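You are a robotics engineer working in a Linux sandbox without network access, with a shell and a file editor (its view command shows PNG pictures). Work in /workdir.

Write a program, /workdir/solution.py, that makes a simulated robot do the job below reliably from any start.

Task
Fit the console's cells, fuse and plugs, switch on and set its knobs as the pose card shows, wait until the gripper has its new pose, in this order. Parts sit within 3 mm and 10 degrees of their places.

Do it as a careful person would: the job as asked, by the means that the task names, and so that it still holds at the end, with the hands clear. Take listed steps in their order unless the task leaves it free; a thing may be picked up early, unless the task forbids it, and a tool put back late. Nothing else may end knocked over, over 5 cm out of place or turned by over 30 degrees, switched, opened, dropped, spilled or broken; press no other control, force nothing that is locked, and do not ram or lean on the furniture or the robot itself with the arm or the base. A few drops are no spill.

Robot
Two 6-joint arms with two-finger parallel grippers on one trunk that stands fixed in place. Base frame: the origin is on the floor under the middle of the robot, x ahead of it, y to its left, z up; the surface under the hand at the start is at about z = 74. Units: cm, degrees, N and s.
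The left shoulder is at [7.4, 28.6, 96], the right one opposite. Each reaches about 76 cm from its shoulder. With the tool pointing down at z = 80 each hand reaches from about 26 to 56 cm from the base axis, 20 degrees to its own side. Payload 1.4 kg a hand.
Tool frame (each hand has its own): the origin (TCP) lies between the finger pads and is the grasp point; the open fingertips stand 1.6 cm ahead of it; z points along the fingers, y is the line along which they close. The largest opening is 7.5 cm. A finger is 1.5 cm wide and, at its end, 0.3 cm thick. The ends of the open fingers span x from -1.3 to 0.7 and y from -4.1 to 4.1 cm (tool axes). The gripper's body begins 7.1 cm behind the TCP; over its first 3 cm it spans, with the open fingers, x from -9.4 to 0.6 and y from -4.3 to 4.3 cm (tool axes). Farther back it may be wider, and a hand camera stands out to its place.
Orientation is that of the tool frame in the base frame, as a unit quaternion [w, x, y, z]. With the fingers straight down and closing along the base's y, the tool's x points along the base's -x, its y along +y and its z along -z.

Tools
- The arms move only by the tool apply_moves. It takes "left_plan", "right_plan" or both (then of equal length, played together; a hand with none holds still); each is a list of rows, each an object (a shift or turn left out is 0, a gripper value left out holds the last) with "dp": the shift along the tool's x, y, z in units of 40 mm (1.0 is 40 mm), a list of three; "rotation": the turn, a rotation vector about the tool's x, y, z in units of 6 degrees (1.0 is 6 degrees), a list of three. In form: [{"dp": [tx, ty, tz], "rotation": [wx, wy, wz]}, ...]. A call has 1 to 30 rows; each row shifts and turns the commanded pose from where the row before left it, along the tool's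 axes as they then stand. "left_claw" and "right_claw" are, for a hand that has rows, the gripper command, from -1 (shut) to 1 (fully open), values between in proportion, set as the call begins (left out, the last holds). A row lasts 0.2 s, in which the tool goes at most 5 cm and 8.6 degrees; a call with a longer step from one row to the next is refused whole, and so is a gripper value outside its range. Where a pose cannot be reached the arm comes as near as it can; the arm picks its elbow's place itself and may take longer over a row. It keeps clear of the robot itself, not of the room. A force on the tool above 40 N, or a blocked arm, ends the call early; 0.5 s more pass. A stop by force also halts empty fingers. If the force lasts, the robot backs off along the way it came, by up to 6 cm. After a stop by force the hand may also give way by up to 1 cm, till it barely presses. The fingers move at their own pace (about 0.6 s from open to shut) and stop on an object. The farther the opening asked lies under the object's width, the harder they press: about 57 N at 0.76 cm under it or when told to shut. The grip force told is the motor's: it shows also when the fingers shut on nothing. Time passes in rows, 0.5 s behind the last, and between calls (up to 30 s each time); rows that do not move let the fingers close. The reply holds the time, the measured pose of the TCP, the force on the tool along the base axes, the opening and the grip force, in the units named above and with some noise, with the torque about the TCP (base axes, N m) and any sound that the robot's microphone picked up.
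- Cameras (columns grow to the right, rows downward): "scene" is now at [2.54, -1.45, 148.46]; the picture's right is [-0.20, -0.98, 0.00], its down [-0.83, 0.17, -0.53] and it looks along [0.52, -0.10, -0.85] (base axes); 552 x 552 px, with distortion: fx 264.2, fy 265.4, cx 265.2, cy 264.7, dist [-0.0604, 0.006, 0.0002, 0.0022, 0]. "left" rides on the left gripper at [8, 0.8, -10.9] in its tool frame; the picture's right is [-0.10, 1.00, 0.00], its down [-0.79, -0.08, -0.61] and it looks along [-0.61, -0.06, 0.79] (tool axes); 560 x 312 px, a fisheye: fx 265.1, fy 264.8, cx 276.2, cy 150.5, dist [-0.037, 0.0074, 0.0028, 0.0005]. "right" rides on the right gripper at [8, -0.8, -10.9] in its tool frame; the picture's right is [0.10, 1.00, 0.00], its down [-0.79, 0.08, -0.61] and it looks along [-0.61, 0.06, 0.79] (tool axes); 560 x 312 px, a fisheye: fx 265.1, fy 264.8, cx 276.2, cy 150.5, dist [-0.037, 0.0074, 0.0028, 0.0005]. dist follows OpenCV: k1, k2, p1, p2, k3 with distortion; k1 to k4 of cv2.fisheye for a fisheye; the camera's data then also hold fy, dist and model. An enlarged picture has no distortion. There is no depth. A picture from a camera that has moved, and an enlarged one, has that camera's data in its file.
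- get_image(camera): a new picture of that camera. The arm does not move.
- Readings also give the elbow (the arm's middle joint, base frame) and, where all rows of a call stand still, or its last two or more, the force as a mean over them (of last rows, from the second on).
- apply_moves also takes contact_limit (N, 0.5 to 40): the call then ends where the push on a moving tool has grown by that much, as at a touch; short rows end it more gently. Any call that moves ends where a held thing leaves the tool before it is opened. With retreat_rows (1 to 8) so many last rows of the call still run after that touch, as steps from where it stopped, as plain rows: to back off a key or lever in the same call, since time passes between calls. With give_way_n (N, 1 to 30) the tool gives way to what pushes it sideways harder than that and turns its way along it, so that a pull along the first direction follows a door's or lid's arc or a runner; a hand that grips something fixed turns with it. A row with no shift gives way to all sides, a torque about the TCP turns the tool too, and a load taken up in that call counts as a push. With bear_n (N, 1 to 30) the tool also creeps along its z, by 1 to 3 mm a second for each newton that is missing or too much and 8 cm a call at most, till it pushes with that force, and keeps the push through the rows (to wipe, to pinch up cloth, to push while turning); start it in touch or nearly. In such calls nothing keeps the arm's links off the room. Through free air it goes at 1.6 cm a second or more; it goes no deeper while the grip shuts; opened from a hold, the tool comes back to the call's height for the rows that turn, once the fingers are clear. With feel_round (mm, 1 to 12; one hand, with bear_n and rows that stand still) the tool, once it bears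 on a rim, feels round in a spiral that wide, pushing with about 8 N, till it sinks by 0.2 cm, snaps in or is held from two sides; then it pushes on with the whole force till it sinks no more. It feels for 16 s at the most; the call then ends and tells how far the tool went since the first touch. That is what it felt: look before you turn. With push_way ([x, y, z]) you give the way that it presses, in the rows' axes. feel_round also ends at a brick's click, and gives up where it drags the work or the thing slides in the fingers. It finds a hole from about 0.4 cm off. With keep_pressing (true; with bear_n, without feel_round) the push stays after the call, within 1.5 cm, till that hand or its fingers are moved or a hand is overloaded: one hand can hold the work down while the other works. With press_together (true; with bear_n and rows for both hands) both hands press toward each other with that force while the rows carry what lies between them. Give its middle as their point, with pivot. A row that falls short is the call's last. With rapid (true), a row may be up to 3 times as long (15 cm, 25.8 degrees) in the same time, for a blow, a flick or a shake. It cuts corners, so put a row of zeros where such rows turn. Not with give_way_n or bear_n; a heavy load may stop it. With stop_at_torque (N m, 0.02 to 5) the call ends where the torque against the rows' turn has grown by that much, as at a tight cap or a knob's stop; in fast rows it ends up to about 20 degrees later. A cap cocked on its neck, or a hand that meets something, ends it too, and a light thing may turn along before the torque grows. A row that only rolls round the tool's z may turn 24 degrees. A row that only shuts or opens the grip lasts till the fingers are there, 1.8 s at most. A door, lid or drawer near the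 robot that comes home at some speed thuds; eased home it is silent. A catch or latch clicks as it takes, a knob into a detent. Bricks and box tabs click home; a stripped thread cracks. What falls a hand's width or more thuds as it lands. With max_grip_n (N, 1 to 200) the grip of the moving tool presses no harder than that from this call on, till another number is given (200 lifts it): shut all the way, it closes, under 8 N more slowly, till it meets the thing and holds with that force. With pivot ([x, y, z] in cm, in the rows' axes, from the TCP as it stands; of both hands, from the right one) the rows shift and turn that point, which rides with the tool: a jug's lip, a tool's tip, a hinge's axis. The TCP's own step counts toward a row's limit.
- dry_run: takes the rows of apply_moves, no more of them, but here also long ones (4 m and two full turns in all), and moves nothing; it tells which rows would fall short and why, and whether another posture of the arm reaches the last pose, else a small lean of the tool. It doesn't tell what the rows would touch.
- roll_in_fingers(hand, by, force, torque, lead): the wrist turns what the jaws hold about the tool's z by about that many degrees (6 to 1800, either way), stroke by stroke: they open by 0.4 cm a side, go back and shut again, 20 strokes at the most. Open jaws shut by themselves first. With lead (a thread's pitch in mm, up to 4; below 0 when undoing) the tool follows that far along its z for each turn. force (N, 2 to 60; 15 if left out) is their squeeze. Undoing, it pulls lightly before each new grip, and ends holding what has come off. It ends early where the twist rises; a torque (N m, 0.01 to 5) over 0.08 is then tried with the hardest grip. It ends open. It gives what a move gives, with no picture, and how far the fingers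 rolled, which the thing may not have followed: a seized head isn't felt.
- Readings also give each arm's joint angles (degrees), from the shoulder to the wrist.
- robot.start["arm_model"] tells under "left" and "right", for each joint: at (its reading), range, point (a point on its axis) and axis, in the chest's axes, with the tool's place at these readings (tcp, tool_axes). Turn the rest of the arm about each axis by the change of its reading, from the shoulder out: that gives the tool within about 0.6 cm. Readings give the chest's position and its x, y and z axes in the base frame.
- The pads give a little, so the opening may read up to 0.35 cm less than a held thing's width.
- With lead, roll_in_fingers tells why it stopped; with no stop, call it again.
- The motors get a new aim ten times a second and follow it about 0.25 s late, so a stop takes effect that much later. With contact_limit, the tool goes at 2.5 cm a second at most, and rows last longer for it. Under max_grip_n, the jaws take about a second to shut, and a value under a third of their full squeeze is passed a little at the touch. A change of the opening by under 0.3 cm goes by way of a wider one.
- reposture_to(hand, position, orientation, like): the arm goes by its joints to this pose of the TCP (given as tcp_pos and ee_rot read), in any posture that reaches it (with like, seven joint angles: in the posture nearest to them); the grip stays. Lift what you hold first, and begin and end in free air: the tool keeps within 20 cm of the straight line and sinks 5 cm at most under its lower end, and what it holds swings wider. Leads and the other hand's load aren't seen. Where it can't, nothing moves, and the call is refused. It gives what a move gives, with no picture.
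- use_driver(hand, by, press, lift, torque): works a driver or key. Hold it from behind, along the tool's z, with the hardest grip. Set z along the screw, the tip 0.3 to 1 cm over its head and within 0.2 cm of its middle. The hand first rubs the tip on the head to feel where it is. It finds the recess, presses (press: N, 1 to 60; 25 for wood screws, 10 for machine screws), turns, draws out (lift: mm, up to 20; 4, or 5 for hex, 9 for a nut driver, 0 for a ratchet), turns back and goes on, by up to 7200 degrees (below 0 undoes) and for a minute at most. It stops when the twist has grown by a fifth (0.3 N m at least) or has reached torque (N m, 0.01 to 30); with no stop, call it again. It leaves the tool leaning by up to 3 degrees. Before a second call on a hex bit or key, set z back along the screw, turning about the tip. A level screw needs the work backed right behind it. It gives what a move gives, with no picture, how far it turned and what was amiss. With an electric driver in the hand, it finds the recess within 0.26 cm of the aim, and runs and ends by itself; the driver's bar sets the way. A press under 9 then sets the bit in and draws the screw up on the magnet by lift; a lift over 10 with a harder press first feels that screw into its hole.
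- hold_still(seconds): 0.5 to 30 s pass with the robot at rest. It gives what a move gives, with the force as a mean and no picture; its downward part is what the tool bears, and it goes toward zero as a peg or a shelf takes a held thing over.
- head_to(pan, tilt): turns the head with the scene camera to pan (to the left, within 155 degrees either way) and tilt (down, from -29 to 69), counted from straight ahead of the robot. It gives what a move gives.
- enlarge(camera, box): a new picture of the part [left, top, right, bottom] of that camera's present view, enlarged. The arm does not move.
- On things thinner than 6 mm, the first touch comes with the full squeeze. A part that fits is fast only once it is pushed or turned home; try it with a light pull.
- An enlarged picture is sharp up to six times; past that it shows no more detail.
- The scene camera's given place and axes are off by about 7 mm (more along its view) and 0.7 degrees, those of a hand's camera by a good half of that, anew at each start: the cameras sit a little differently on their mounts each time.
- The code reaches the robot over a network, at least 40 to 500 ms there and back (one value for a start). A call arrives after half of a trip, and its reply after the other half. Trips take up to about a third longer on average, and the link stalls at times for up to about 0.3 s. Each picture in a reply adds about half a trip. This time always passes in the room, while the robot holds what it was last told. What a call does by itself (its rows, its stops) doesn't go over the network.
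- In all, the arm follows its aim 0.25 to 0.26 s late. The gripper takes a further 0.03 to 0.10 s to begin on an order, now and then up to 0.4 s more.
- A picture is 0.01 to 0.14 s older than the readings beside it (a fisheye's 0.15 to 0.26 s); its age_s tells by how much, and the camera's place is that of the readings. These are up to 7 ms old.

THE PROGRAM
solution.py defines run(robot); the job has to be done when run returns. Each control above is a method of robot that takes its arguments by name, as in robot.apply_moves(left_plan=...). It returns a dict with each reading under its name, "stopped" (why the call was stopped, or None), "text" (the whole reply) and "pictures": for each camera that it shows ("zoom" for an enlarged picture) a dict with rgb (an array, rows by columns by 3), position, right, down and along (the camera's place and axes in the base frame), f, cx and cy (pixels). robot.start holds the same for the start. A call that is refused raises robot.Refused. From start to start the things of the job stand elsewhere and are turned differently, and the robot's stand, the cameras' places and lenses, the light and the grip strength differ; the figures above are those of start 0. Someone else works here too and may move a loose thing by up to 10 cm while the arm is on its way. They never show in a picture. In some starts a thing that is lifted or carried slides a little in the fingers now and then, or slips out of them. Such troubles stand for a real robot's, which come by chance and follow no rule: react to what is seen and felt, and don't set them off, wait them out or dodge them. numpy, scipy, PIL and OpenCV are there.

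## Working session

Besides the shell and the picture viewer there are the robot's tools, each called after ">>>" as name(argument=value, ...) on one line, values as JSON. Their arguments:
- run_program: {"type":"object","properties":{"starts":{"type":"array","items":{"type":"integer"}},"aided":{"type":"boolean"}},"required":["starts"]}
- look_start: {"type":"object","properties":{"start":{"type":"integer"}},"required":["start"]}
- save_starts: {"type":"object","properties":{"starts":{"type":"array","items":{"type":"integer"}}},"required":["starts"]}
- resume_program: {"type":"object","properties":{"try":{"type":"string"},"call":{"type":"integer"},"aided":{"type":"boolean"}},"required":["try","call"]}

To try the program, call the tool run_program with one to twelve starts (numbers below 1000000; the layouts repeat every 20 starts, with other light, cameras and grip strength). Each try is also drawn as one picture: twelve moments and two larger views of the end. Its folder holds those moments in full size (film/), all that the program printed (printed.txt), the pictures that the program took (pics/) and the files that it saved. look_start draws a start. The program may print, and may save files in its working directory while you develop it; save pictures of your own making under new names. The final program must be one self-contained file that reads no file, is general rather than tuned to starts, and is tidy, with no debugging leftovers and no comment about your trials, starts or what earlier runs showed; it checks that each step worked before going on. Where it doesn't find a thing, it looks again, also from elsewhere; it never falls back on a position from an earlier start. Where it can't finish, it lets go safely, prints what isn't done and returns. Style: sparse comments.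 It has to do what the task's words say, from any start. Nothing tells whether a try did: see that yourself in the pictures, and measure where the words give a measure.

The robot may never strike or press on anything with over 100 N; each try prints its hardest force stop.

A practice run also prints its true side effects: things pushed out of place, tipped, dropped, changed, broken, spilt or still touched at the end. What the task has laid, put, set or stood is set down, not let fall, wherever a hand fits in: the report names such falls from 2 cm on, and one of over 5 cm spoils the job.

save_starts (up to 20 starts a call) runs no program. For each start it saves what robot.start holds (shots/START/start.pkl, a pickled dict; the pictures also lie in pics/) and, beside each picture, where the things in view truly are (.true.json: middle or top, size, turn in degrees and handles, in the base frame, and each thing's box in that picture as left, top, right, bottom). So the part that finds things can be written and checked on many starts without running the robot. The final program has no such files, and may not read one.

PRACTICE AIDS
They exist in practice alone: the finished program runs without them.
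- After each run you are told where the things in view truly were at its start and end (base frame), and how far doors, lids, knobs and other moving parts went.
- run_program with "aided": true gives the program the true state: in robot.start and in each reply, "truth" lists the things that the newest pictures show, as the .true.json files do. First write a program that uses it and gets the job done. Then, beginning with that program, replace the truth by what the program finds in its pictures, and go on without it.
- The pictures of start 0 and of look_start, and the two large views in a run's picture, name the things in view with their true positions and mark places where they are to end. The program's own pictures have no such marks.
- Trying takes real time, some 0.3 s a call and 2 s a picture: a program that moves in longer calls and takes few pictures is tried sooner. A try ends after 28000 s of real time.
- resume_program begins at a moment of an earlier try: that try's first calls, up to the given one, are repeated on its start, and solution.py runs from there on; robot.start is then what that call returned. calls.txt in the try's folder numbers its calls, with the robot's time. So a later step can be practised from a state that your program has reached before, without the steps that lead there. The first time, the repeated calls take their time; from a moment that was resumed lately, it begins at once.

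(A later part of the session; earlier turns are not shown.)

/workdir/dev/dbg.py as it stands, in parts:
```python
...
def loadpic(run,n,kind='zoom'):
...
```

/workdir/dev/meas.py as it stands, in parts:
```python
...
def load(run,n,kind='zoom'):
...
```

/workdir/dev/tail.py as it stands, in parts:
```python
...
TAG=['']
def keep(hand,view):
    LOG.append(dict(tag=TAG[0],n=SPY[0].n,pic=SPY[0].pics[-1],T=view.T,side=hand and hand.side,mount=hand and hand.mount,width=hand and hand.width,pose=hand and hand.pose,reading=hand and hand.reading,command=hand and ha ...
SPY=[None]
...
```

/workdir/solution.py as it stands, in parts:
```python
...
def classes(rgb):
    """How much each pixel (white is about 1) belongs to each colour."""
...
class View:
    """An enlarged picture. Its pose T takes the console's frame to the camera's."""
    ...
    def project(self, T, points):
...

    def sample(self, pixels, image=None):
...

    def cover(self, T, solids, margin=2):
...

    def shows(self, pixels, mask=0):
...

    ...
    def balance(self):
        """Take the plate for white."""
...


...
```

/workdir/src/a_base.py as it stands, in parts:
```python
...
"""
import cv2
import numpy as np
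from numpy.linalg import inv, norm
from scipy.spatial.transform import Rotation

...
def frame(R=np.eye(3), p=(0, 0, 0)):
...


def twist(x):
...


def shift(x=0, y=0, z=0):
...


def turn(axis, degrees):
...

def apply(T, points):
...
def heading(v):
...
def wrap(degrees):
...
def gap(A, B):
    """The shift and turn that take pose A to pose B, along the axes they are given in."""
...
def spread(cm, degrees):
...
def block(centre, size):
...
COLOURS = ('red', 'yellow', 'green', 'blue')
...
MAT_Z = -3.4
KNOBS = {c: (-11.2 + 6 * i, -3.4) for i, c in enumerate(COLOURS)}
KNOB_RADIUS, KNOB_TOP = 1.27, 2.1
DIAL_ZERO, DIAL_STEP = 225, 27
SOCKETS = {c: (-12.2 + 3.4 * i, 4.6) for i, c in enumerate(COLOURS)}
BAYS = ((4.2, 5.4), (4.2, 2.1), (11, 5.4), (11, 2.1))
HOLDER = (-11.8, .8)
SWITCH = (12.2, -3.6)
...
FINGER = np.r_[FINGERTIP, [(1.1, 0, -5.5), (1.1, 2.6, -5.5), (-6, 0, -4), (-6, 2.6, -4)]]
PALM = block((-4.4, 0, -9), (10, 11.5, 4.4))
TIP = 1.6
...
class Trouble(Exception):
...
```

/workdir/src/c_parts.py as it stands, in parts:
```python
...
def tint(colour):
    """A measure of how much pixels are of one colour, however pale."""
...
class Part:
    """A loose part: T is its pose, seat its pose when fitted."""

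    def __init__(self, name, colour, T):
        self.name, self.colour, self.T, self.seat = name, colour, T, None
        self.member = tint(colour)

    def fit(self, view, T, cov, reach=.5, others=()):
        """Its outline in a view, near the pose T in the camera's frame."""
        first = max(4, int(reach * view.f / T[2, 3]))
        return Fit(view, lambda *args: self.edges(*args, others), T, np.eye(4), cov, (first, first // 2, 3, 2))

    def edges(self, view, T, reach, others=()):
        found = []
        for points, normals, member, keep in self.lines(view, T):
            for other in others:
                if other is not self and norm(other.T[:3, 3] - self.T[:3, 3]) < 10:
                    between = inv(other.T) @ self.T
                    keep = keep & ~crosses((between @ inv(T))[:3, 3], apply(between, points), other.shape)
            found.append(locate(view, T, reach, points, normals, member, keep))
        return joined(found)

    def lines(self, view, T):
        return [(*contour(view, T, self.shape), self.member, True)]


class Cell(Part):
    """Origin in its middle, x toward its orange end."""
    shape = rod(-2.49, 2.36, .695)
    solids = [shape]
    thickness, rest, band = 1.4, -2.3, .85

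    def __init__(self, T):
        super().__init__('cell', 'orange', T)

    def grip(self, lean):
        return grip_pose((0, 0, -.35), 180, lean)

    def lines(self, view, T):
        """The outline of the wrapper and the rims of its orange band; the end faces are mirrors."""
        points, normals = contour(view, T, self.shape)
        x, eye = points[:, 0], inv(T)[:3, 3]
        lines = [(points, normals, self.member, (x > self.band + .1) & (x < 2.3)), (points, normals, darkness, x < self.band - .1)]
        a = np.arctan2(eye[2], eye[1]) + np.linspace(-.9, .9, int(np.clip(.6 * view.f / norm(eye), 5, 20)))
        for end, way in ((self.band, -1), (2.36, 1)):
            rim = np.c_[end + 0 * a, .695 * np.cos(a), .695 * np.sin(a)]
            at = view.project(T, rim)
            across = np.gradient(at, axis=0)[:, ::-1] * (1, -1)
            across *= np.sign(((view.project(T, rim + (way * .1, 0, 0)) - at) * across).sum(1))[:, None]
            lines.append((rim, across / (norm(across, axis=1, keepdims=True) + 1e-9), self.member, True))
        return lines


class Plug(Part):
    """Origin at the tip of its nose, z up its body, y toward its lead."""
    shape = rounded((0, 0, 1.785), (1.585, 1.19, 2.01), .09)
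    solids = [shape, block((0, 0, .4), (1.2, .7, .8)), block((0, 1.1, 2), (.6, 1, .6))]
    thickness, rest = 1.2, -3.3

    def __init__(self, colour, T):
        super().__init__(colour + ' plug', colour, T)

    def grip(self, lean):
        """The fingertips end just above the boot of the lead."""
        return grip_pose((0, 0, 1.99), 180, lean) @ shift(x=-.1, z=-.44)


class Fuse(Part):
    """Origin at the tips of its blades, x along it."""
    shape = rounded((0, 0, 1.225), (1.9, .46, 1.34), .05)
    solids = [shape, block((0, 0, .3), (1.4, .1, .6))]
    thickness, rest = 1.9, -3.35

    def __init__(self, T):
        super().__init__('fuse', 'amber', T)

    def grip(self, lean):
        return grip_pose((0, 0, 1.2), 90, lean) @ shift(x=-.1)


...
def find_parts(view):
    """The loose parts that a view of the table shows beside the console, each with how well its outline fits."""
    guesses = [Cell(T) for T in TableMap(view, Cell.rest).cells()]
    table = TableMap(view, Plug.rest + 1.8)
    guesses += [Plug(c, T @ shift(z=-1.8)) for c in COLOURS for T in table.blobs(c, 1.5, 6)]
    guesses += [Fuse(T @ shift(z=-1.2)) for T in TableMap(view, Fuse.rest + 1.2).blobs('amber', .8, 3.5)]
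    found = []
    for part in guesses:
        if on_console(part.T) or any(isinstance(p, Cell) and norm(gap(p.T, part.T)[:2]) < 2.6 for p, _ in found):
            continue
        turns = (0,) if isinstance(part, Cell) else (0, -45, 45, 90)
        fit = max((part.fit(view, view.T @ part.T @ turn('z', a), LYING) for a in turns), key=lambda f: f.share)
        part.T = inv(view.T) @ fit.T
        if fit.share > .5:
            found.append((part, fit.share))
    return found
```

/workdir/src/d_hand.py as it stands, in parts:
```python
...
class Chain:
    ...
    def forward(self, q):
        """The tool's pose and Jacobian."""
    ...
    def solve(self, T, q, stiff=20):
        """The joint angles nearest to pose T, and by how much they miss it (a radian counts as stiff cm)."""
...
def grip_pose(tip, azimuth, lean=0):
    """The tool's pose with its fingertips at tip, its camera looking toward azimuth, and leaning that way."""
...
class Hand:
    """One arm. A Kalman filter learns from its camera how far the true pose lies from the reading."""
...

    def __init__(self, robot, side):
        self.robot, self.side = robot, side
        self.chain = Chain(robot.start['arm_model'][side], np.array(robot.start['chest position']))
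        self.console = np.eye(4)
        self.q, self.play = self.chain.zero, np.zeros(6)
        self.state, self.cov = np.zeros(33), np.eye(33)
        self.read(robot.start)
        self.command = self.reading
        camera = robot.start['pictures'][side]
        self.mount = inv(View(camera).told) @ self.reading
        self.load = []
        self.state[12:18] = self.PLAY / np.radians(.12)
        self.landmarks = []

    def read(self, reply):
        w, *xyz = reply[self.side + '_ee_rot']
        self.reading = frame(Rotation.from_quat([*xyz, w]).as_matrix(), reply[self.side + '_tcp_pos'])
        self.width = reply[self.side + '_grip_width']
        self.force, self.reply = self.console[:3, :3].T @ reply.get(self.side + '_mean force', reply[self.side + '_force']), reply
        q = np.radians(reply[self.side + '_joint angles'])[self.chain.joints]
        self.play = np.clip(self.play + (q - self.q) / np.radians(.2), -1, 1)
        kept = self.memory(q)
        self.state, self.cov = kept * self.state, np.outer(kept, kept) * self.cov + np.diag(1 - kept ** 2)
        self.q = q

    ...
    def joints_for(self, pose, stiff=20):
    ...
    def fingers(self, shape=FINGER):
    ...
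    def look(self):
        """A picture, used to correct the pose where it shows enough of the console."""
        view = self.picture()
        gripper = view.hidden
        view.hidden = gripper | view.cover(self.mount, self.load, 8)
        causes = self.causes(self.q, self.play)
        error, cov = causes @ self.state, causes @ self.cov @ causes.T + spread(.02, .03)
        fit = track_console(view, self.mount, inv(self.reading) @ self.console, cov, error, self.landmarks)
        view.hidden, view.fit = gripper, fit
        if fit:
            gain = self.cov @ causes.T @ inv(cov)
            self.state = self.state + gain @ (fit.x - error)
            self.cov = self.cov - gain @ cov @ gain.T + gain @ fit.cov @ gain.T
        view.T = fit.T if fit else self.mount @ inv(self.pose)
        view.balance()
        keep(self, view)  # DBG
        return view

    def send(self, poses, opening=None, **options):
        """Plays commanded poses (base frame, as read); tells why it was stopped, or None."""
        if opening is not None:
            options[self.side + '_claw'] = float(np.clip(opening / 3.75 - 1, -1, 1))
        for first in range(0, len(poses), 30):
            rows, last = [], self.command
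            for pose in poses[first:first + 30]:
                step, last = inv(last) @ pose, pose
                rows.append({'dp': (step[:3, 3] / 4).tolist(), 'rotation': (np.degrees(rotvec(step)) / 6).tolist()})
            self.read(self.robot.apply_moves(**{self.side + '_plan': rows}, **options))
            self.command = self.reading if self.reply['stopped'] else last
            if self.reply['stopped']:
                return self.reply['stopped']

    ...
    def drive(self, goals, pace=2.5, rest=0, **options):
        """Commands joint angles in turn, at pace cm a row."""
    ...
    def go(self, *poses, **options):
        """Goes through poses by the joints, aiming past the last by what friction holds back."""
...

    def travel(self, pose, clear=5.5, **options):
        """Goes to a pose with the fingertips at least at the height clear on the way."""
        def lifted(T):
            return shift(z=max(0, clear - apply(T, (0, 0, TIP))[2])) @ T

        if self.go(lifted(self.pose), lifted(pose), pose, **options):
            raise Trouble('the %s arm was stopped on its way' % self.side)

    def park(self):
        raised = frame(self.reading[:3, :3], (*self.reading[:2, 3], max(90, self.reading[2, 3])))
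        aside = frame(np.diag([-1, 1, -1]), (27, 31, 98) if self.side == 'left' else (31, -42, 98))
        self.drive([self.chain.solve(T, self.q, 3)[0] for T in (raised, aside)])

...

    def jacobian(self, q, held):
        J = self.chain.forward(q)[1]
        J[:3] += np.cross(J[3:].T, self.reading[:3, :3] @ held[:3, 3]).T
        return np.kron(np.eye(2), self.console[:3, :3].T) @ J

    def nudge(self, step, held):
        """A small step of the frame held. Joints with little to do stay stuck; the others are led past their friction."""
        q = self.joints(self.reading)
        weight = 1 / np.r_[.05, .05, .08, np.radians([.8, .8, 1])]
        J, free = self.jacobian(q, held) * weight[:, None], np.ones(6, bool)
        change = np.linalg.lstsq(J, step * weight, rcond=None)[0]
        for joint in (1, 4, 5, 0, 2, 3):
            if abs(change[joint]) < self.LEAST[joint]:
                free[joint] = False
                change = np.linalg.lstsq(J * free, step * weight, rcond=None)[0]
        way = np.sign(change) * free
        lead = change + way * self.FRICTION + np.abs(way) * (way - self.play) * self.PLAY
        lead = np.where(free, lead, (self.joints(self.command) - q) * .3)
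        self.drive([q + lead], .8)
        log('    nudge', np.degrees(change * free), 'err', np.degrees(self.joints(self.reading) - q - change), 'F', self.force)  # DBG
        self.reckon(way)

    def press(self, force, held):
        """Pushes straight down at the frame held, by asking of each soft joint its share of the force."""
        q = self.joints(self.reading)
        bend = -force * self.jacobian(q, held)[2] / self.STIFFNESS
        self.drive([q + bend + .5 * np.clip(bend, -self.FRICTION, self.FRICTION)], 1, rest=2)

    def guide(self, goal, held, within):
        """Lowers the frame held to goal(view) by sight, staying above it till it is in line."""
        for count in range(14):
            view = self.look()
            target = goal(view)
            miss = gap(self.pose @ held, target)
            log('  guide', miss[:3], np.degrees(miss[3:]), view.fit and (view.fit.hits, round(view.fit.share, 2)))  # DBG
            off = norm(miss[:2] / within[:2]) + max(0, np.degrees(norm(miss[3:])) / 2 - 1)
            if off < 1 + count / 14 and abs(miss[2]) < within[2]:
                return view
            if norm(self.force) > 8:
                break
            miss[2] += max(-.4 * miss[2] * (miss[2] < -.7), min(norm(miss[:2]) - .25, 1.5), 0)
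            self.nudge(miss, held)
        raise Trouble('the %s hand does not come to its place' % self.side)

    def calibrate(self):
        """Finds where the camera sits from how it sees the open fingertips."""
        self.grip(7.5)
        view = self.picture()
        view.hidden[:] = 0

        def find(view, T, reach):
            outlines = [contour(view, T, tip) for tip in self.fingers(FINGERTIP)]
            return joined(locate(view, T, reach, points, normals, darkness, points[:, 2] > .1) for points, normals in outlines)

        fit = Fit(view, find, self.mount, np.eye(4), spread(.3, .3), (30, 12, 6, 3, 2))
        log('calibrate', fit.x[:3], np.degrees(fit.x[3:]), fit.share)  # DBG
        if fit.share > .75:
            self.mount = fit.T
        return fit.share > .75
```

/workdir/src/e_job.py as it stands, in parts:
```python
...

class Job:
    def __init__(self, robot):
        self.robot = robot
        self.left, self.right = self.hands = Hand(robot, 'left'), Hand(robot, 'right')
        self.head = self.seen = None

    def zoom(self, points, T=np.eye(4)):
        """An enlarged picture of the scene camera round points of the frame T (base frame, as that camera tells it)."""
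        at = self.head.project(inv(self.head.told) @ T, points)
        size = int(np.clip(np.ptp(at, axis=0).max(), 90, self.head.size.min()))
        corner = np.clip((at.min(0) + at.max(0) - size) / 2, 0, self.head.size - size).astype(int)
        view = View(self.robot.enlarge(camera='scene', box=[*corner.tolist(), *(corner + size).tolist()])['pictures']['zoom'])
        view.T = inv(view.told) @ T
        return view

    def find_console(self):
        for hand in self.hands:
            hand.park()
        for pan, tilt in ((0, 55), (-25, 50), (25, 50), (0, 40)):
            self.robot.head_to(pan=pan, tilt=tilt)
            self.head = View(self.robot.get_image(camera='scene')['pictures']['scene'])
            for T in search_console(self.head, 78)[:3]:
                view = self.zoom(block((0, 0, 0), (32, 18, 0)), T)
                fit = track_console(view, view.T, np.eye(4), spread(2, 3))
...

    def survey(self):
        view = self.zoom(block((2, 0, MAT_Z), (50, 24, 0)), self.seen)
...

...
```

View /workdir/pics/m.png

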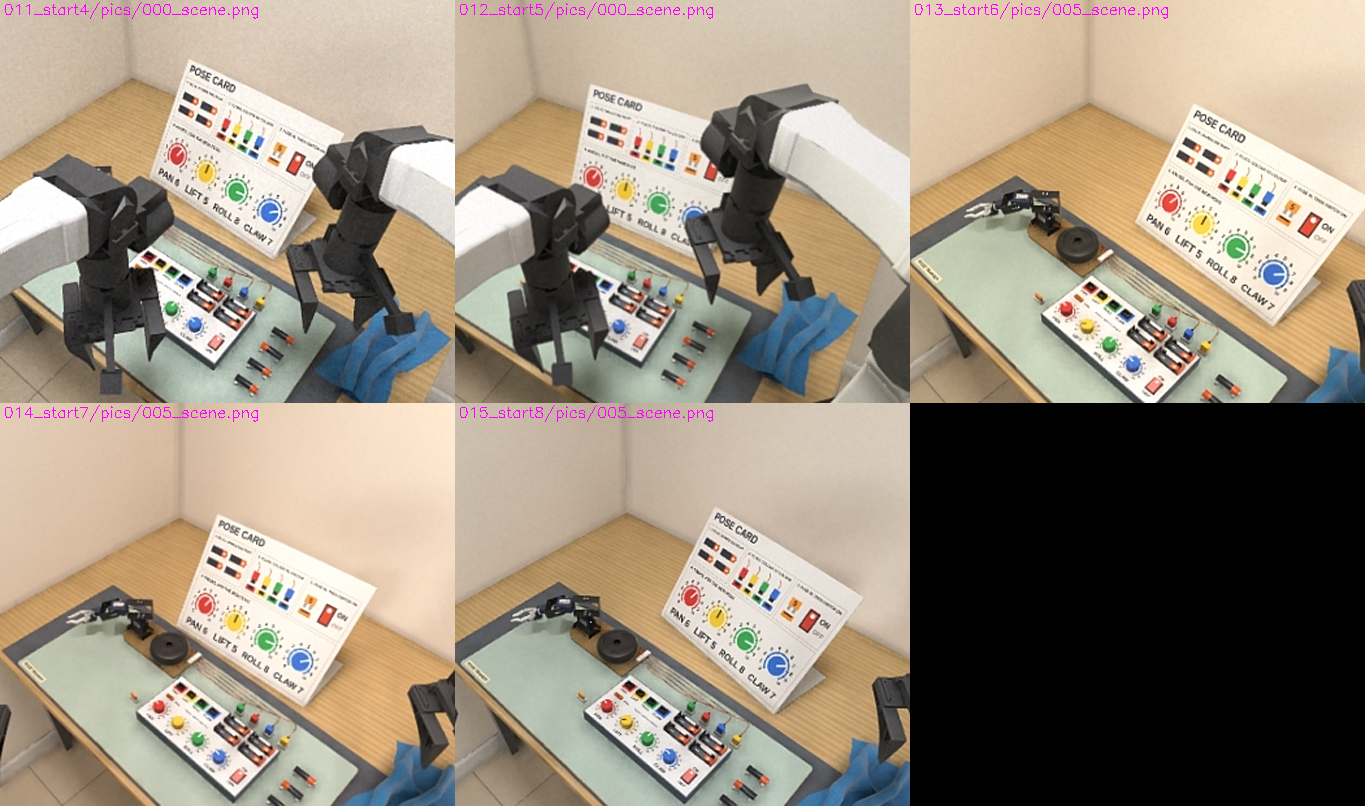

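```bash
cd /workdir && python3 - <<'E'
s=open('src/c_parts.py').read()
s=s.replace('''    """A loose part: T is its pose, seat its pose when fitted."""

    def __init__(self, name, colour, T):
        self.name, self.colour, self.T, self.seat = name, colour, T, None
        self.member = tint(colour)
''','''    """A loose part at the pose T. Over its seat it meets the rim at the height entry, and is in line below sunk."""

    def __init__(self, name, colour, T):
        self.name, self.T, self.member = name, T, tint(colour)

    def recheck(self, view, T, cov, others=()):
        """The pose T in the camera's frame, or one near it that fits clearly better; and the share of edges that fit."""
        def matches(T):
            points, normals, seen, tried = self.edges(view, T, 3, others)
            return (np.abs(((seen - view.project(T, points)) * normals).sum(1)) < 2).sum(), max(tried, 1)

        other = self.fit(view, T, cov, .8, others).T
        (old, tried), (new, retried) = matches(T), matches(other)
        log('    recheck', self.name, old, tried, new, retried, gap(np.eye(4), inv(T) @ other) * (1, 1, 1, 57, 57, 57))  # DBG
        return (other, new / retried) if new > 1.25 * old + 3 and new > .55 * retried else (T, old / tried)
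''')
s=s.replace("    thickness, rest, band = 1.4, -2.3, .85\n","    thickness, rest, band, entry, sunk = 1.4, -2.3, .85, 1.15, .8\n")
s=s.replace("    thickness, rest = 1.2, -3.3\n","    thickness, rest, entry, sunk = 1.2, -3.3, .8, .68\n")
s=s.replace("    thickness, rest = 1.9, -3.35\n","    thickness, rest, entry, sunk = 1.9, -3.35, .6, .65\n")
s=s.replace('''    def grip(self, lean):
        return grip_pose((0, 0, -.35), 180, lean)
''','''    def grips(self, lean):
        return [grip_pose((0, 0, -.35), azimuth, lean) for azimuth in (180, 0) if lean < 25]
''')
s=s.replace('''    def grip(self, lean):
        """The fingertips end just above the boot of the lead."""
        return grip_pose((0, 0, 1.99), 180, lean) @ shift(x=-.1, z=-.44)
''','''    def grips(self, lean):
        """The fingertips end just above the boot of the lead."""
        return [grip_pose((0, 0, 1.99), azimuth, lean) @ shift(x=-.1, z=-.44) for azimuth in (180, 0)]
''')
s=s.replace('''    def grip(self, lean):
        return grip_pose((0, 0, 1.2), 90, lean) @ shift(x=-.1)
''','''    def grips(self, lean):
        return [grip_pose((0, 0, 1.2), azimuth, lean) @ shift(x=-.1) for azimuth in (90, 270)]
''')
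s=s.replace('''        if fit.share > .5:
            found.append((part, fit.share))
    return found
''','''        if not isinstance(part, Cell) and part.T[0, 0] < 0:
            part.T = part.T @ turn('z', 180)
        if fit.share > .6:
            found.append((part, fit.share))
    return found


# ---------------------------------------------------------------- dials

def pointer(view, colour, place):
    """The dial value that a disc's pointer shows, or None. place() takes points of the unit disc to pixels."""
    angles, radii = np.meshgrid(np.radians(np.arange(360)), np.linspace(.35, .8, 10), indexing='ij')
    pixels = place(np.dstack([radii * np.cos(angles), radii * np.sin(angles)]))
    rgb, seen = view.sample(pixels), view.shows(pixels)
    if seen.mean() < .6 or np.median(tint(colour)(rgb[seen])) < .5:
        return None
    ground = np.median(rgb[seen], 0)
    odd = ((ground - rgb).sum(2) if colour == 'yellow' else rgb.min(2) - ground.min()) * seen
    odd = gaussian_filter1d(np.median(odd, 1), 4, mode='wrap')
    peak = odd.argmax()
    others = odd[np.abs(wrap(np.arange(360) - peak)) > 35]
    return (wrap(90 - peak) + DIAL_ZERO - 90) / DIAL_STEP if odd[peak] > max(.06, 2 * others.max()) else None


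def disc_rows(view, least):
    """Rows of four like discs in the knobs' colours, the largest first. Each disc is its middle and its spread."""
    layers, discs = classes(view.rgb), {}
    for colour in COLOURS:
        discs[colour] = []
        for border in cv2.findContours((layers[colour] > .5).astype('u1'), cv2.RETR_EXTERNAL, cv2.CHAIN_APPROX_NONE)[0]:
            m = cv2.moments(cv2.convexHull(border))
            if m['m00'] > least and cv2.contourArea(border) > .6 * m['m00']:
                discs[colour].append((np.array([m['m10'], m['m01']]) / m['m00'],
                                      np.array([[m['mu20'], m['mu11']], [m['mu11'], m['mu02']]]) / m['m00']))
    rows = []
    for row in product(*discs.values()):
        steps = np.diff([middle for middle, _ in row], axis=0)
        sizes = [np.linalg.det(s) ** .25 * 4 for _, s in row]
        pitch = norm(steps.mean(0))
        if np.abs(steps - steps.mean(0)).max() < .2 * pitch and .3 * pitch < min(sizes) and max(sizes) < 1.5 * min(sizes):
            rows.append((pitch, row))
    return [row for _, row in sorted(rows, key=lambda r: -r[0])]


def read_discs(view, row):
    """The values of a row of printed dials; each is made round again, with the row as its level."""
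    level, values = row[-1][0] - row[0][0], {}
    for colour, (middle, scatter) in zip(COLOURS, row):
        shape = 2 * np.linalg.cholesky(scatter)
        x, y = np.linalg.solve(shape, level)
        axes = shape @ np.array([[x, y], [y, -x]]) / np.hypot(x, y)
        values[colour] = pointer(view, colour, lambda p: p @ axes.T + middle)
    return values
''')
open('src/c_parts.py','w').write(s)

s=open('src/a_base.py').read()
s=s.replace('''import cv2
import numpy as np
from numpy.linalg import inv, norm
''','''from itertools import product

import cv2
import numpy as np
from numpy.linalg import inv, norm
from scipy.ndimage import gaussian_filter1d
''')
open('src/a_base.py','w').write(s)

s=open('src/d_hand.py').read()
s=s.replace('''    def __init__(self, robot, side):
        self.robot, self.side = robot, side
''','''    def __init__(self, robot, side, landmarks):
        self.robot, self.side, self.landmarks = robot, side, landmarks
''')
s=s.replace('''        self.load = []
''','''        self.part, self.held, self.heard = None, np.eye(4), ''
''')
s=s.replace('''        self.landmarks = []

    def read''','''
    def read''')
s=s.replace('''        q = np.radians(reply[self.side + '_joint angles'])''','''        q = np.radians(reply[self.side + '_joint angles'])''')
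s=s.replace('''        gripper = view.hidden
        view.hidden = gripper | view.cover(self.mount, self.load, 8)
''','''        gripper = view.hidden
        if self.part:
            view.hidden = gripper | view.cover(self.mount @ self.held, self.part.solids, 8)
''')
s=s.replace('''    def send(self''','''    def inspect(self, view):
        """Follows the held part if it has slid in the fingers."""
        if self.width < self.part.thickness - .45:
            name, self.part = self.part.name, None
            raise Trouble('the %s has slipped out of the fingers' % name)
        view.hidden = view.cover(self.mount, [finger + (0, side * .2, 0) for finger, side in zip(self.fingers(), (1, -1))], 0)
        axes = np.kron(np.eye(2), self.held[:3, :3])
        cov = axes.T @ np.diag([.3, .1, .3, .04, .15, .02]) ** 2 @ axes
        self.held = inv(self.mount) @ self.part.recheck(view, self.mount @ self.held, cov)[0]

    def send(self''')
s=s.replace('''            self.command = self.reading if''','''            self.heard += ''.join(line for line in self.reply['text'].splitlines() if line.startswith('heard'))
            self.command = self.reading if''')
a=s.index('    def travel(');b=s.index('    def park(')
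s=s[:a]+'''    def reaches(self, *poses):
        """Whether it reaches the poses, with a margin."""
        shoulder = apply(inv(self.console), self.chain.points[0])
        for T in poses:
            out = (T[:3, 3] - shoulder) * (1, 1, 0)
            if norm(out) > 72 or self.joints_for(shift(*out * .5 / norm(out)) @ T)[1] > .05:
                return False
        return True

    def travel(self, pose, **options):
        """Goes to a pose over everything that stands on the console, with a look before it comes down."""
        def lifted(T):
            return shift(z=max(0, (7 if self.part else 5.5) - apply(T, (0, 0, TIP))[2])) @ T

        stopped = self.go(lifted(self.pose), lifted(pose), **options)
        view = self.look()
        if stopped or norm(gap(pose, lifted(pose))) > 0 and self.go(pose):
            raise Trouble('the %s arm was stopped on its way' % self.side)
        return view

    def rise(self, height):
        self.go(shift(z=height / 2) @ self.pose, shift(z=height) @ self.pose)

'''+s[b:]
s=s.replace('''    def jacobian(self, q, held):
        J = self.chain.forward(q)[1]
        J[:3] += np.cross(J[3:].T, self.reading[:3, :3] @ held[:3, 3]).T''','''    def miss(self, target):
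        return gap(self.pose @ self.held, target)

    def jacobian(self, q):
        J = self.chain.forward(q)[1]
        J[:3] += np.cross(J[3:].T, self.reading[:3, :3] @ self.held[:3, 3]).T''')
s=s.replace("def nudge(self, step, held):","def nudge(self, step):").replace("self.jacobian(q, held)","self.jacobian(q)").replace("def press(self, force, held):","def press(self, force):")
s=s.replace("self.drive([q + lead], .8)","self.drive([q + lead], .4)")
a=s.index('    def guide(');b=s.index('    def calibrate')
s=s[:a]+'''    def guide(self, target, within, watch=lambda view: None):
        """Lowers the frame held to target by sight, staying above it till it is in line. watch() may give a new target."""
        for count in range(16):
            view = self.look()
            update = watch(view)
            target = target if update is None else update
            miss = self.miss(target)
            log('  guide', miss[:3], np.degrees(miss[3:]), view.fit and (view.fit.hits, round(view.fit.share, 2)))  # DBG
            slack = 1 + count / 12
            if norm(miss[:2]) < within * slack and abs(miss[2]) < within * slack and np.degrees(norm(miss[3:])) < 2 * slack:
                return view
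            if norm(self.force) > 8:
                break
            miss[2] += max(-.4 * miss[2] * (miss[2] < -.7), min(norm(miss[:2]) - .25, 1.5), 0)
            self.nudge(miss)
        raise Trouble('the %s hand does not come to its place' % self.side)

'''+s[b:]
open('src/d_hand.py','w').write(s)

s=open('src/e_job.py').read()
s=s.replace('''        self.robot = robot
        self.left, self.right = self.hands = Hand(robot, 'left'), Hand(robot, 'right')
        self.head = self.seen = None
''','''        self.robot, self.loose = robot, []
        self.hands = Hand(robot, 'left', self.loose), Hand(robot, 'right', self.loose)
        self.hand = self.head = self.seen = self.card = None

    def use(self, hand):
        if self.hand not in (None, hand):
            self.hand.park()
        self.hand = hand
        return hand

    def enlarge(self, pixels):
        size = int(np.clip(np.ptp(pixels, axis=0).max(), 90, self.head.size.min()))
        corner = np.clip((pixels.min(0) + pixels.max(0) - size) / 2, 0, self.head.size - size).astype(int)
        return View(self.robot.enlarge(camera='scene', box=[*corner.tolist(), *(corner + size).tolist()])['pictures']['zoom'])
''')
s=s.replace('''        at = self.head.project(inv(self.head.told) @ T, points)
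        size = int(np.clip(np.ptp(at, axis=0).max(), 90, self.head.size.min()))
        corner = np.clip((at.min(0) + at.max(0) - size) / 2, 0, self.head.size - size).astype(int)
        view = View(self.robot.enlarge(camera='scene', box=[*corner.tolist(), *(corner + size).tolist()])['pictures']['zoom'])
''','''        view = self.enlarge(self.head.project(inv(self.head.told) @ T, points))
''')
s=s.replace('''        for hand in self.hands:
            hand.park()
        for pan, tilt in ((0, 55), (-25, 50), (25, 50), (0, 40)):
            self.robot.head_to(pan=pan, tilt=tilt)
            self.head = View(self.robot.get_image(camera='scene')['pictures']['scene'])
''','''        for pan, tilt in self.GLANCES:
            self.glance(pan, tilt)
''')
s=s.replace('''class Job:
''','''class Job:
    GLANCES = (0, 55), (-25, 50), (25, 50), (0, 40)

''')
s=s.replace('''    def enlarge(self, pixels)''','''    def glance(self, pan, tilt):
        self.robot.head_to(pan=pan, tilt=tilt)
        self.head = View(self.robot.get_image(camera='scene')['pictures']['scene'])

    def enlarge(self, pixels)''')
a=s.index('    def survey(')
s=s[:a]+'''    def read_card(self):
        """The card's dials are the largest row of four coloured discs in sight."""
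        for pan, tilt in self.GLANCES:
            self.glance(pan, tilt)
            for row in disc_rows(self.head, 60)[:1]:
                middles = np.array([middle for middle, _ in row])
                view = self.enlarge(middles.mean(0) + 1.6 * (middles - middles.mean(0)))
                keep(None, view)  # DBG
                for row in disc_rows(view, 900)[:1]:
                    values = read_discs(view, row)
                    log('card', values)  # DBG
                    if all(v is not None and abs(v - round(v)) < .3 for v in values.values()):
                        self.card = {colour: round(v) for colour, v in values.items()}
                        return
        raise Trouble('the pose card was not read')

    def survey(self, wide=False):
        self.use(None)
        view = self.zoom(block((2, 0, MAT_Z), (70, 44, 0) if wide else (50, 24, 0)), self.seen)
        view.balance()
        keep(None, view)  # DBG
        found = find_parts(view)
        for part, share in found: log(part.name, part.T[:3, 3], round(heading(part.T[:, 0]), 1), round(share, 2))  # DBG
        self.loose[:] = [part for part, _ in sorted(found, key=lambda f: -f[1])]

    def calibrate(self):
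        for hand, x in zip(self.hands, (-8, 8)):
            self.use(hand).travel(grip_pose((x, -13, 8), 90), opening=7.5)
            for place in ((x, -16, 2), (x / 2, -15, 4), (x, -12, 4), (x, -16, 6)):
                hand.go(grip_pose(place, 90))
                hand.look()
                if hand.calibrate():
                    break
            else:
                raise Trouble('the %s camera does not show its fingertips' % hand.side)

    # ------------------------------------------------------------ fitting parts

    def plan(self, part, start, end):
        """A hand and the most upright grip that bring a part from one pose to another."""
        for lean in range(0, 46, 3):
            for hand, grip in product(self.hands[::-1], part.grips(lean)):
                if hand.reaches(end @ grip, start @ grip, shift(z=3) @ end @ grip):
                    return hand, grip

    def take(self, hand, part, grip):
        def watch(view):
            T, share = part.recheck(view, view.T @ part.T, np.diag([.4, .4, .15, .01, .01, .2]) ** 2, self.loose)
            if share < .4:
                raise Trouble('the %s is not where it was' % part.name)
            part.T = inv(view.T) @ T
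            return part.T

        TAG[0] = 'take'; log('== take', part.name, hand.side, 'lean', round(np.degrees(np.arccos(-grip[2, 2]))))  # DBG
        self.use(hand).held = inv(grip)
        hand.travel(shift(z=2.5) @ part.T @ grip, opening=part.thickness + 1.3)
        hand.guide(part.T, .15, watch)
        hand.grip(0)
        if abs(hand.width + .1 - part.thickness) > .25:
            raise Trouble('the %s was not gripped' % part.name)
        TAG[0] = 'grasp'  # DBG
        hand.look()
        off = gap(np.eye(4), inv(hand.pose) @ part.T @ grip @ shift(z=TIP))
        hand.part, hand.held = part, twist(off * (1, 0, 1, 0, 1, 0)) @ shift(z=-TIP) @ inv(grip)
        log('held off', off * (1, 1, 1, 57, 57, 57) - (0, 0, TIP, 0, 0, 0), 'width', hand.width)  # DBG
        self.loose.remove(part)
        hand.rise(4)
        TAG[0] = 'lifted'  # DBG
        hand.inspect(hand.look())

    def lower(self, target, entry):
        """Brings the held part over target, then down on it with no more than a light touch."""
        hand = self.hand
        TAG[0] = 'over'  # DBG
        hand.travel(shift(z=entry + 2) @ target @ inv(hand.held))
        hand.guide(shift(z=entry + .4) @ target, .13, lambda view: hand.inspect(view))
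        TAG[0] = 'down'  # DBG
        for height in (entry - .1, entry - .5, entry - .8):
            hand.nudge(hand.miss(shift(z=max(height, -.1)) @ target))
            hand.look()
            log('  down', hand.miss(target) * (1, 1, 1, 57, 57, 57), hand.force)  # DBG
            if hand.force[2] > 2.5 or hand.miss(target)[2] > max(-.05, .25 - entry) - .05:
                break

    def release(self):
        hand = self.hand
        hand.press(0)
        hand.grip(hand.width + 1)
        hand.part = None
        hand.rise(3)

    def set_down(self, target, entry):
        part = self.hand.part
        self.lower(target, entry)
        self.hand.press(2)
        part.T = shift(*(self.hand.pose @ self.hand.held)[:2, 3], target[2, 3]) @ frame(target[:3, :3])
        self.release()
        self.loose.append(part)

    def insert(self, seat):
        """Presses the held part home, which it tells by a snap. Each new go aims a little otherwise."""
        hand, part = self.hand, self.hand.part
        ahead = -hand.held[0, :3] * (1, 1, 0)
        for aside in (0, 0, .15, -.15, .25, -.25):
            hand.heard = ''
            self.lower(shift(*aside * ahead / norm(ahead)) @ seat, part.entry)
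            TAG[0] = 'press'  # DBG
            for force in (6, 12, 18):
                miss = hand.miss(seat)
                if 'snap' in hand.heard or norm(miss[:2]) > .45 or force > 6 and -miss[2] > part.sunk:
                    break
                hand.press(force)
                hand.look()
                log('  press', force, hand.miss(seat) * (1, 1, 1, 57, 57, 57), hand.force)  # DBG
            if 'snap' in hand.heard:
                hand.press(12)
                self.release()
                return
            hand.press(0)
            hand.rise(2)
        raise Trouble('the %s does not go in' % part.name)

    def turn_round(self, cell, seat):
        """The wrist cannot turn a cell end for end, so it is laid down half way and taken anew."""
        for (x, y), angle in product(((10, -12.5), (4, -12.5), (16, -12), (-2, -12.5)), (90, -90)):
            rest = shift(x, y, MAT_Z + .7) @ turn('z', angle)
            if all(norm(gap(p.T, rest)[:2]) > 6 for p in self.loose if p is not cell) and self.plan(cell, rest, seat):
                way = self.plan(cell, cell.T, rest)
                if way:
                    self.take(way[0], cell, way[1])
                    return self.set_down(rest, .3)

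    def fit(self, name, seat):
        for attempt in range(6):
            try:
                parts = sorted((p for p in self.loose if p.name == name), key=lambda p: (p.T[0, 0] < .5, p.T[1, 3]))
                if not parts:
                    raise Trouble('no %s is in sight' % name)
                part = parts[0]
                way = self.plan(part, part.T, seat)
                if not way and isinstance(part, Cell):
                    self.turn_round(part, seat)
                    way = self.plan(part, part.T, seat)
                if not way:
                    raise Trouble('the %s cannot be reached' % name)
                self.take(way[0], part, way[1])
                self.insert(seat)
                TAG[0] = 'after'  # DBG
                view = self.hand.look()
                log('after', part.recheck(view, view.T @ seat, spread(.1, 2))[1])  # DBG
                return
            except Trouble as trouble:
                print('Trying again:', trouble)
                self.back_off()
                self.survey(wide=attempt % 2)
        raise Trouble('the %s could not be fitted' % name)

    def back_off(self):
        """Puts back what the hand holds, and lifts the hand clear."""
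        hand = self.hand
        if hand and hand.part:
            try:
                self.set_down(hand.part.T, .9)
            except Trouble:
                pass
        if hand:
            self.release()

    # ------------------------------------------------------------ controls

    def switch_on(self):
        spot = shift(SWITCH[0], SWITCH[1] + .8, .9)
        grip = grip_pose((0, 0, 0), 180) @ shift(x=-.1)
        hand = self.use(self.hands[1])
        hand.held, hand.heard = inv(grip), ''
        TAG[0] = 'switch'; log('== switch')  # DBG
        hand.travel(shift(z=2.5) @ spot @ grip, opening=0)
        hand.guide(shift(z=.5) @ spot, .15)
        for height in (.1, -.2):
            hand.nudge(hand.miss(shift(z=height) @ spot))
            hand.look()
            log('  down', hand.miss(spot), hand.force)  # DBG
        for force in (3, 6):
            hand.press(force)
            hand.look()
            log('  press', hand.miss(spot), hand.force)  # DBG
        hand.press(0)
        hand.rise(3)
        hand.grip(4)
        hand.look()

    def dial(self, view, colour):
        top = view.T @ shift(*KNOBS[colour], KNOB_TOP)
        return pointer(view, colour, lambda p: view.project(top, KNOB_RADIUS * np.dstack([p, 0 * p[..., 0]])))

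    def stroke(self, knob, angle):
        """A hand, a grip and as large a share of a clockwise turn by angle as it can make from there."""
        for share, lean, hand in product((1, 2, 3), range(0, 36, 5), self.hands[::-1]):
            facing = heading(knob[:3, 3] - apply(inv(hand.console), hand.chain.points[0]))
            grips = [grip_pose((0, 0, 0), facing + k * angle / share, lean) @ shift(x=-.1) for k in (.5, 0, -.5)]
            if (lean == 0 or abs(angle) / share < 75) and hand.reaches(*[knob @ grip for grip in grips]):
                return hand, grips[0], angle / share
        raise Trouble('a knob cannot be reached')

    def set_knob(self, colour):
        knob, goal = shift(*KNOBS[colour], KNOB_TOP - 1), self.card[colour]
        TAG[0] = 'knob ' + colour  # DBG
        hand, grip, _ = self.stroke(knob, 0)
        value = self.dial(self.use(hand).travel(shift(z=4.5) @ knob @ grip, opening=4), colour)
        for _ in range(8):
            log('== knob', colour, value)  # DBG
            if value is None:
                hand.go(shift(-1, -1, 3) @ knob @ grip)
            elif abs(value - goal) < .15:
                return
            else:
                hand, grip, angle = self.stroke(knob, (goal - value) * DIAL_STEP)
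                log('  stroke', hand.side, angle, 'lean', round(np.degrees(np.arccos(-grip[2, 2]))))  # DBG
                self.turn_knob(self.use(hand), knob, grip, angle)
            value = self.dial(hand.look(), colour)
        raise Trouble('the %s knob could not be set' % colour)

    def turn_knob(self, hand, knob, grip, angle):
        hand.held = inv(grip)
        hand.travel(shift(z=2.5) @ knob @ grip, opening=4)
        hand.guide(knob, .2)
        hand.grip(0, max_grip_n=25)
        start = hand.pose
        hand.go(*[knob @ turn('z', -a) @ inv(knob) @ start for a in np.linspace(0, angle, 2 + int(abs(angle) / 8))[1:]])
        view = hand.look()
        log('  turned', hand.width, hand.force, hand.miss(knob) * (1, 1, 1, 57, 57, 57), [self.dial(view, c) for c in COLOURS])  # DBG
        hand.press(0)
        hand.grip(4, max_grip_n=200)
        hand.rise(2.5)

    def wait(self):
        """Waits till nothing in sight has moved for some time."""
        self.use(None)
        before, calm = None, 0
        for _ in range(30):
            self.robot.hold_still(seconds=3)
            view = self.zoom(block((-10, 5, 0), (70, 40, 20)), self.seen)
            keep(None, view)  # DBG
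            now = cv2.GaussianBlur(view.rgb.mean(2), (0, 0), 1.5)
            log('wait', before is not None and (np.abs(now - before) > .1).sum())  # DBG
            calm = calm + 1 if before is not None and (np.abs(now - before) > .1).sum() < 5 else 0
            if calm == 3:
                return
            before = now
        raise Trouble('the trainer arm does not come to rest')

    def prepare(self):
        for hand in self.hands:
            hand.park()
        self.read_card()
        self.find_console()
        self.survey()
        self.calibrate()

    def steps(self):
        return ([('looking round', self.prepare)]
                + [('cell %d' % (i + 1), partial(self.fit, 'cell', shift(*bay, .85))) for i, bay in enumerate(BAYS)]
                + [('fuse', partial(self.fit, 'fuse', shift(*HOLDER, .1)))]
                + [(c + ' plug', partial(self.fit, c + ' plug', shift(*SOCKETS[c], .1))) for c in COLOURS]
                + [('switch', self.switch_on)]
                + [(c + ' knob', partial(self.set_knob, c)) for c in COLOURS]
                + [('waiting for the new pose', self.wait)])


def run(robot):
    job = Job(robot)
    steps = job.steps()
    try:
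        while steps:
            steps[0][1]()
            steps.pop(0)
        print('Done.')
    except (Trouble, robot.Refused) as trouble:
        print('Stopped: %s. Not done: %s.' % (trouble, ', '.join(name for name, _ in steps)))
        job.back_off()
        job.use(None)
'''
open('src/e_job.py','w').write(s)
s=open('src/a_base.py').read()
s=s.replace("from itertools import product\n","from functools import partial\nfrom itertools import product\n")
open('src/a_base.py','w').write(s)
s=open('dev/tail.py').read()
s=s.replace("load=hand and hand.load","held=hand and hand.held,part=hand and hand.part and hand.part.name,loose=hand and [(p.name,p.T) for p in hand.landmarks]")
s=s.replace("pic=SPY[0].pics[-1]","pic=SPY[0].pics.pop()")
open('dev/tail.py','w').write(s)
E
echo "run=spied(run)" > dev/full.py
cat > dev/build.sh <<'E'
#!/bin/sh
# no argument: the final program; else a debug build with dev/$1.py appended
cd /workdir
if [ -n "$1" ]; then cat src/[a-y]_*.py dev/tail.py dev/$1.py > solution.py; else cat src/[a-y]_*.py | grep -v '# DBG$' > solution.py; fi
python3 -m py_compile solution.py
E
cat >> dev/dbg.py <<'E'
def log(*a): print(*a)
def keep(*a): pass
def loadlog(n): return pickle.load(open(glob.glob('/workdir/runs/%03d_*/log.pkl'%n)[0],'rb'))
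def mk(l):
    v=View(l['pic']);v.T=l['T']
    if l['side']: v.hidden=v.cover(l['mount'],[(FINGER+(0,l['width']/2,0))*(1,s,1) for s in(1,-1)]+[PALM],4)
    if v.T is not None: v.balance()
    return v
E
cat > dev/t.py <<'E'
from dbg import *
for r in (13,14,15):
    p=loadpic(r,5,'scene');v=View(p);rows=disc_rows(v,60);print([np.array([m for m,_ in row]).round().tolist() for row in rows],read_discs(v,rows[0]))
L=loadlog(15)
for i in (2,10,14,20,40,60,107,108,116):
    v=mk(L[i]);print(i,[Job.dial(None,v,c) for c in COLOURS])
E
python3 dev/t.py; dev/build.sh full
```

```text
[[[330.0, 176.0], [354.0, 192.0], [380.0, 210.0], [409.0, 231.0]]] {'red': np.float64(5.925925925925926), 'yellow': np.float64(4.962962962962963), 'green': np.float64(8.037037037037036), 'blue': np.float64(7.037037037037037)}
[[[287.0, 175.0], [310.0, 188.0], [334.0, 202.0], [360.0, 218.0]]] {'red': np.float64(6.037037037037037), 'yellow': np.float64(4.888888888888889), 'green': np.float64(8.11111111111111), 'blue': np.float64(7.148148148148148)}
[[[311.0, 169.0], [331.0, 185.0], [353.0, 202.0], [377.0, 222.0]]] {'red': np.float64(5.888888888888889), 'yellow': np.float64(4.962962962962963), 'green': np.float64(8.185185185185185), 'blue': np.float64(7.222222222222222)}
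2 [None, None, None, np.float64(1.8148148148148149)]
10 [None, None, None, None]
14 [None, np.float64(-0.1111111111111111), np.float64(5.111111111111111), None]
20 [None, np.float64(-0.1111111111111111), np.float64(5.148148148148148), None]
40 [np.float64(2.4444444444444446), None, None, None]
60 [np.float64(2.2222222222222223), None, None, None]
107 [np.float64(1.8518518518518519), np.float64(-0.07407407407407407), None, None]
108 [None, None, None, None]
116 [np.float64(1.8888888888888888), None, None, None]
```

>>> run_program(starts=[9])

```text
start 9: the program ran to its end; ended at 759 s after 596 calls; force stops 0; side effects: none; picture: runs/016_start9/film.png
truly, at the start (base frame, cm): console cell middle [39.3, -26.6, 76.0], turned -135.0 degrees; console cell middle [36.1, -23.4, 76.0], turned 45.0 degrees; console cell middle [32.9, -20.2, 76.0], turned -135.0 degrees; console cell middle [29.8, -17.0, 76.0], turned -135.0 degrees; console fuse middle [60.1, 10.6, 75.9], turned -135.0 degrees; red servo plug middle [53.1, -17.3, 76.4], turned -135.0 degrees; yellow servo plug middle [47.2, -23.3, 76.4], turned -135.0 degrees; green servo plug middle [56.1, -14.4, 76.4], turned -135.0 degrees; blue servo plug middle [50.1, -20.3, 76.4], turned -135.0 degrees; trainer arm middle [77.9, 5.5, 77.9], turned 45.0 degrees; claw dial middle [41.9, -8.4, 79.4], turned to 54.0 degrees (shut 0.0, open 270.0); console switch middle [38.0, -12.1, 78.7], turned to -12.0 degrees (shut -12.0, open 12.0); roll dial middle [46.2, -4.2, 79.4], turned to 135.0 degrees (shut 0.0, open 270.0); lift dial middle [50.4, 0.1, 79.4], turned to 0.0 degrees (shut 0.0, open 270.0); blue wiping cloth middle [34.4, -46.8, 75.4], its own corners [[35.5, -63.6, 74.1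], [49.1, -50.3, 74.1], [32.1, -31.7, 74.1], [20.5, -42.4, 74.1]], 45% lying open; servo console middle [49.1, -6.0, 77.3], turned -135.0 degrees
truly, at the end (base frame, cm): console cell middle [45.2, -17.6, 79.2], turned -135.0 degrees; console cell middle [42.9, -15.3, 79.2], turned -135.0 degrees; console cell middle [47.7, -10.5, 79.2], turned -135.0 degrees; console cell middle [50.0, -12.8, 79.2], turned -135.0 degrees; console fuse middle [58.0, 1.9, 79.3], turned -135.0 degrees; red servo plug middle [61.0, -0.6, 79.8], turned -135.0 degrees; yellow servo plug middle [58.6, -3.0, 79.8], turned -135.0 degrees; green servo plug middle [56.2, -5.5, 79.8], turned -135.0 degrees; blue servo plug middle [53.8, -7.8, 79.8], turned -134.0 degrees; trainer arm middle [77.9, 5.5, 77.9], turned 45.0 degrees; blue wiping cloth middle [34.4, -46.8, 75.4], its own corners [[35.5, -63.6, 74.1], [49.1, -50.3, 74.1], [32.1, -31.7, 74.1], [20.5, -42.4, 74.1]], 45% lying open; console switch middle [38.0, -12.1, 78.7], turned to 12.0 degrees (shut -12.0, open 12.0); claw dial middle [41.9, -8.4, 79.4], turned to 188.9 degrees (shut 0.0, open 270.0); pan dial middle [54.7, 4.3, 79.4], turned to 162.5 degrees (shut 0.0, open 270.0); lift dial middle [50.4, 0.1, 79.4], turned to 139.5 degrees (shut 0.0, open 270.0); roll dial middle [46.2, -4.2, 79.4], turned to 214.8 degrees (shut 0.0, open 270.0)
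truly, parts that move: claw dial turns from 0 (shut) to 270 (open) degrees: 54 at the start, 54 to 189 on the way, 188.9 at the end; console switch turns from -12 (shut) to 12 (open) degrees: -12 at the start, -12 to 12 on the way, 12 at the end; roll dial turns from 0 (shut) to 270 (open) degrees: 135 at the start, 105.9 to 214.8 on the way, 214.8 at the end; lift dial turns from 0 (shut) to 270 (open) degrees: 0 at the start, 0 to 139.5 on the way, 139.5 at the end; pan dial turns from 0 (shut) to 270 (open) degrees: 54 at the start, 54 to 162.8 on the way, 162.5 at the end; trainer turntable turns from -68 (shut) to 68 (open) degrees: 40.5 at the start, 40.5 to 40.5 on the way, 40.5 at the end
   -0.    2.89 -3.04 -0.33  0.  ] err [-0.01 -0.52  0.23 -0.37  0.15 -0.14] F [-1.41  0.01  0.2 ]
  guide [ 0.19 -0.13 -1.26] [-0.51 -0.66  0.14] (149, 0.88)
    nudge [ 0.   -0.    1.74 -1.39 -0.27  0.  ] err [ 0.03 -0.01  0.52 -0.43  0.02  0.19] F [-1.7  -0.69  0.1 ]
  guide [-0.08  0.03 -0.27] [-0.15 -0.34  0.13] (141, 1.0)
    nudge [ 0.    0.    0.58 -0.82  0.    0.  ] err [-0.08  0.06 -0.65  0.61  0.01 -0.07] F [ 0.77 -0.36  0.7 ]
  guide [ 0.03  0.01 -0.25] [-0.17 -0.59  0.09] (140, 0.99)
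    nudge [ 0.   -0.    0.57 -0.56  0.    0.  ] err [ 0.01 -0.07 -0.08  0.02  0.   -0.05] F [-0.56  1.14 -0.3 ]
  guide [ 0.04  0.01 -0.07] [-0.2  -0.68  0.1 ] (138, 1.0)
  turned 2.5 [-0.27  1.42  1.1 ] [-0.04  0.04  0.11 -0.46 -0.24 53.94] [None, None, np.float64(6.074074074074074), np.float64(1.9259259259259258)]
== knob green 6.0
  stroke right 54.0 lean 5
  guide [-0.15  0.07 -2.22] [0.09 0.29 0.12] (160, 0.86)
    nudge [-0.05 -0.    2.97 -3.4   0.    0.  ] err [ 0.04 -0.24  0.92 -0.71  0.03  0.11] F [ 2.61 -0.94 -0.6 ]
    odd [-0.1   0.   -0.92  0.71  0.    0.  ]
  guide [-0.08  0.04 -0.78] [-0.02 -0.2   0.19] (147, 0.98)
    nudge [ 0.   -0.    1.03 -1.31  0.    0.  ] err [-0.03 -0.14 -0.52  0.25 -0.07 -0.01] F [-1.28 -0.55  0.2 ]
  guide [ 0.19 -0.01 -0.64] [-0.1  -0.86  0.22] (144, 0.97)
    nudge [ 0.    0.    1.48 -1.2   0.    0.  ] err [ 0.21 -0.01  0.23  0.08  0.08  0.09] F [ 0.99 -0.43 -0.2 ]
  guide [-0.16  0.07  0.11] [-0.02 -0.34  0.22] (139, 1.0)
  turned 2.56 [-5.44  0.12  2.  ] [-0.08  0.09  0.12 -0.4  -0.33 53.92] [None, None, np.float64(8.074074074074074), np.float64(1.9259259259259258)]
== knob green 8.037037037037036
== knob blue 2.0
  stroke right 135.0 lean 0
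  guide [ 0.11 -0.07 -2.9 ] [-0.07 -0.37  0.14] (146, 1.0)
    nudge [ 0.07  1.29  1.87 -2.79  0.    0.  ] err [ 0.11 -0.28  0.24 -0.22  0.02  0.01] F [-0.71  0.01  0.4 ]
  guide [ 0.   -0.04 -1.23] [-0.07 -0.16  0.11] (123, 1.0)
    nudge [ 0.06  0.    1.69 -2.2   0.    0.  ] err [-0.01  0.1  -0.52  0.56  0.03  0.05] F [-0.21 -0.07  0.6 ]
  guide [-0.01  0.01 -0.66] [-0.13 -0.51  0.06] (118, 0.99)
    nudge [ 0.    0.    1.52 -2.05  0.    0.  ] err [ 0.02 -0.01  0.05 -0.2  -0.05 -0.06] F [-0.07 -0.07  0.6 ]
  guide [ 0.05  0.03 -0.01] [-0.22 -1.21  0.01] (110, 0.98)
  turned 2.59 [0.71 0.56 1.7 ] [  0.02  -0.1    0.07  -1.61  -0.97 134.15] [None, None, np.float64(8.074074074074074), np.float64(7.148148148148148)]
== knob blue 7.074074074074074
wait False
wait 0
wait 0
wait 0
Done.
```

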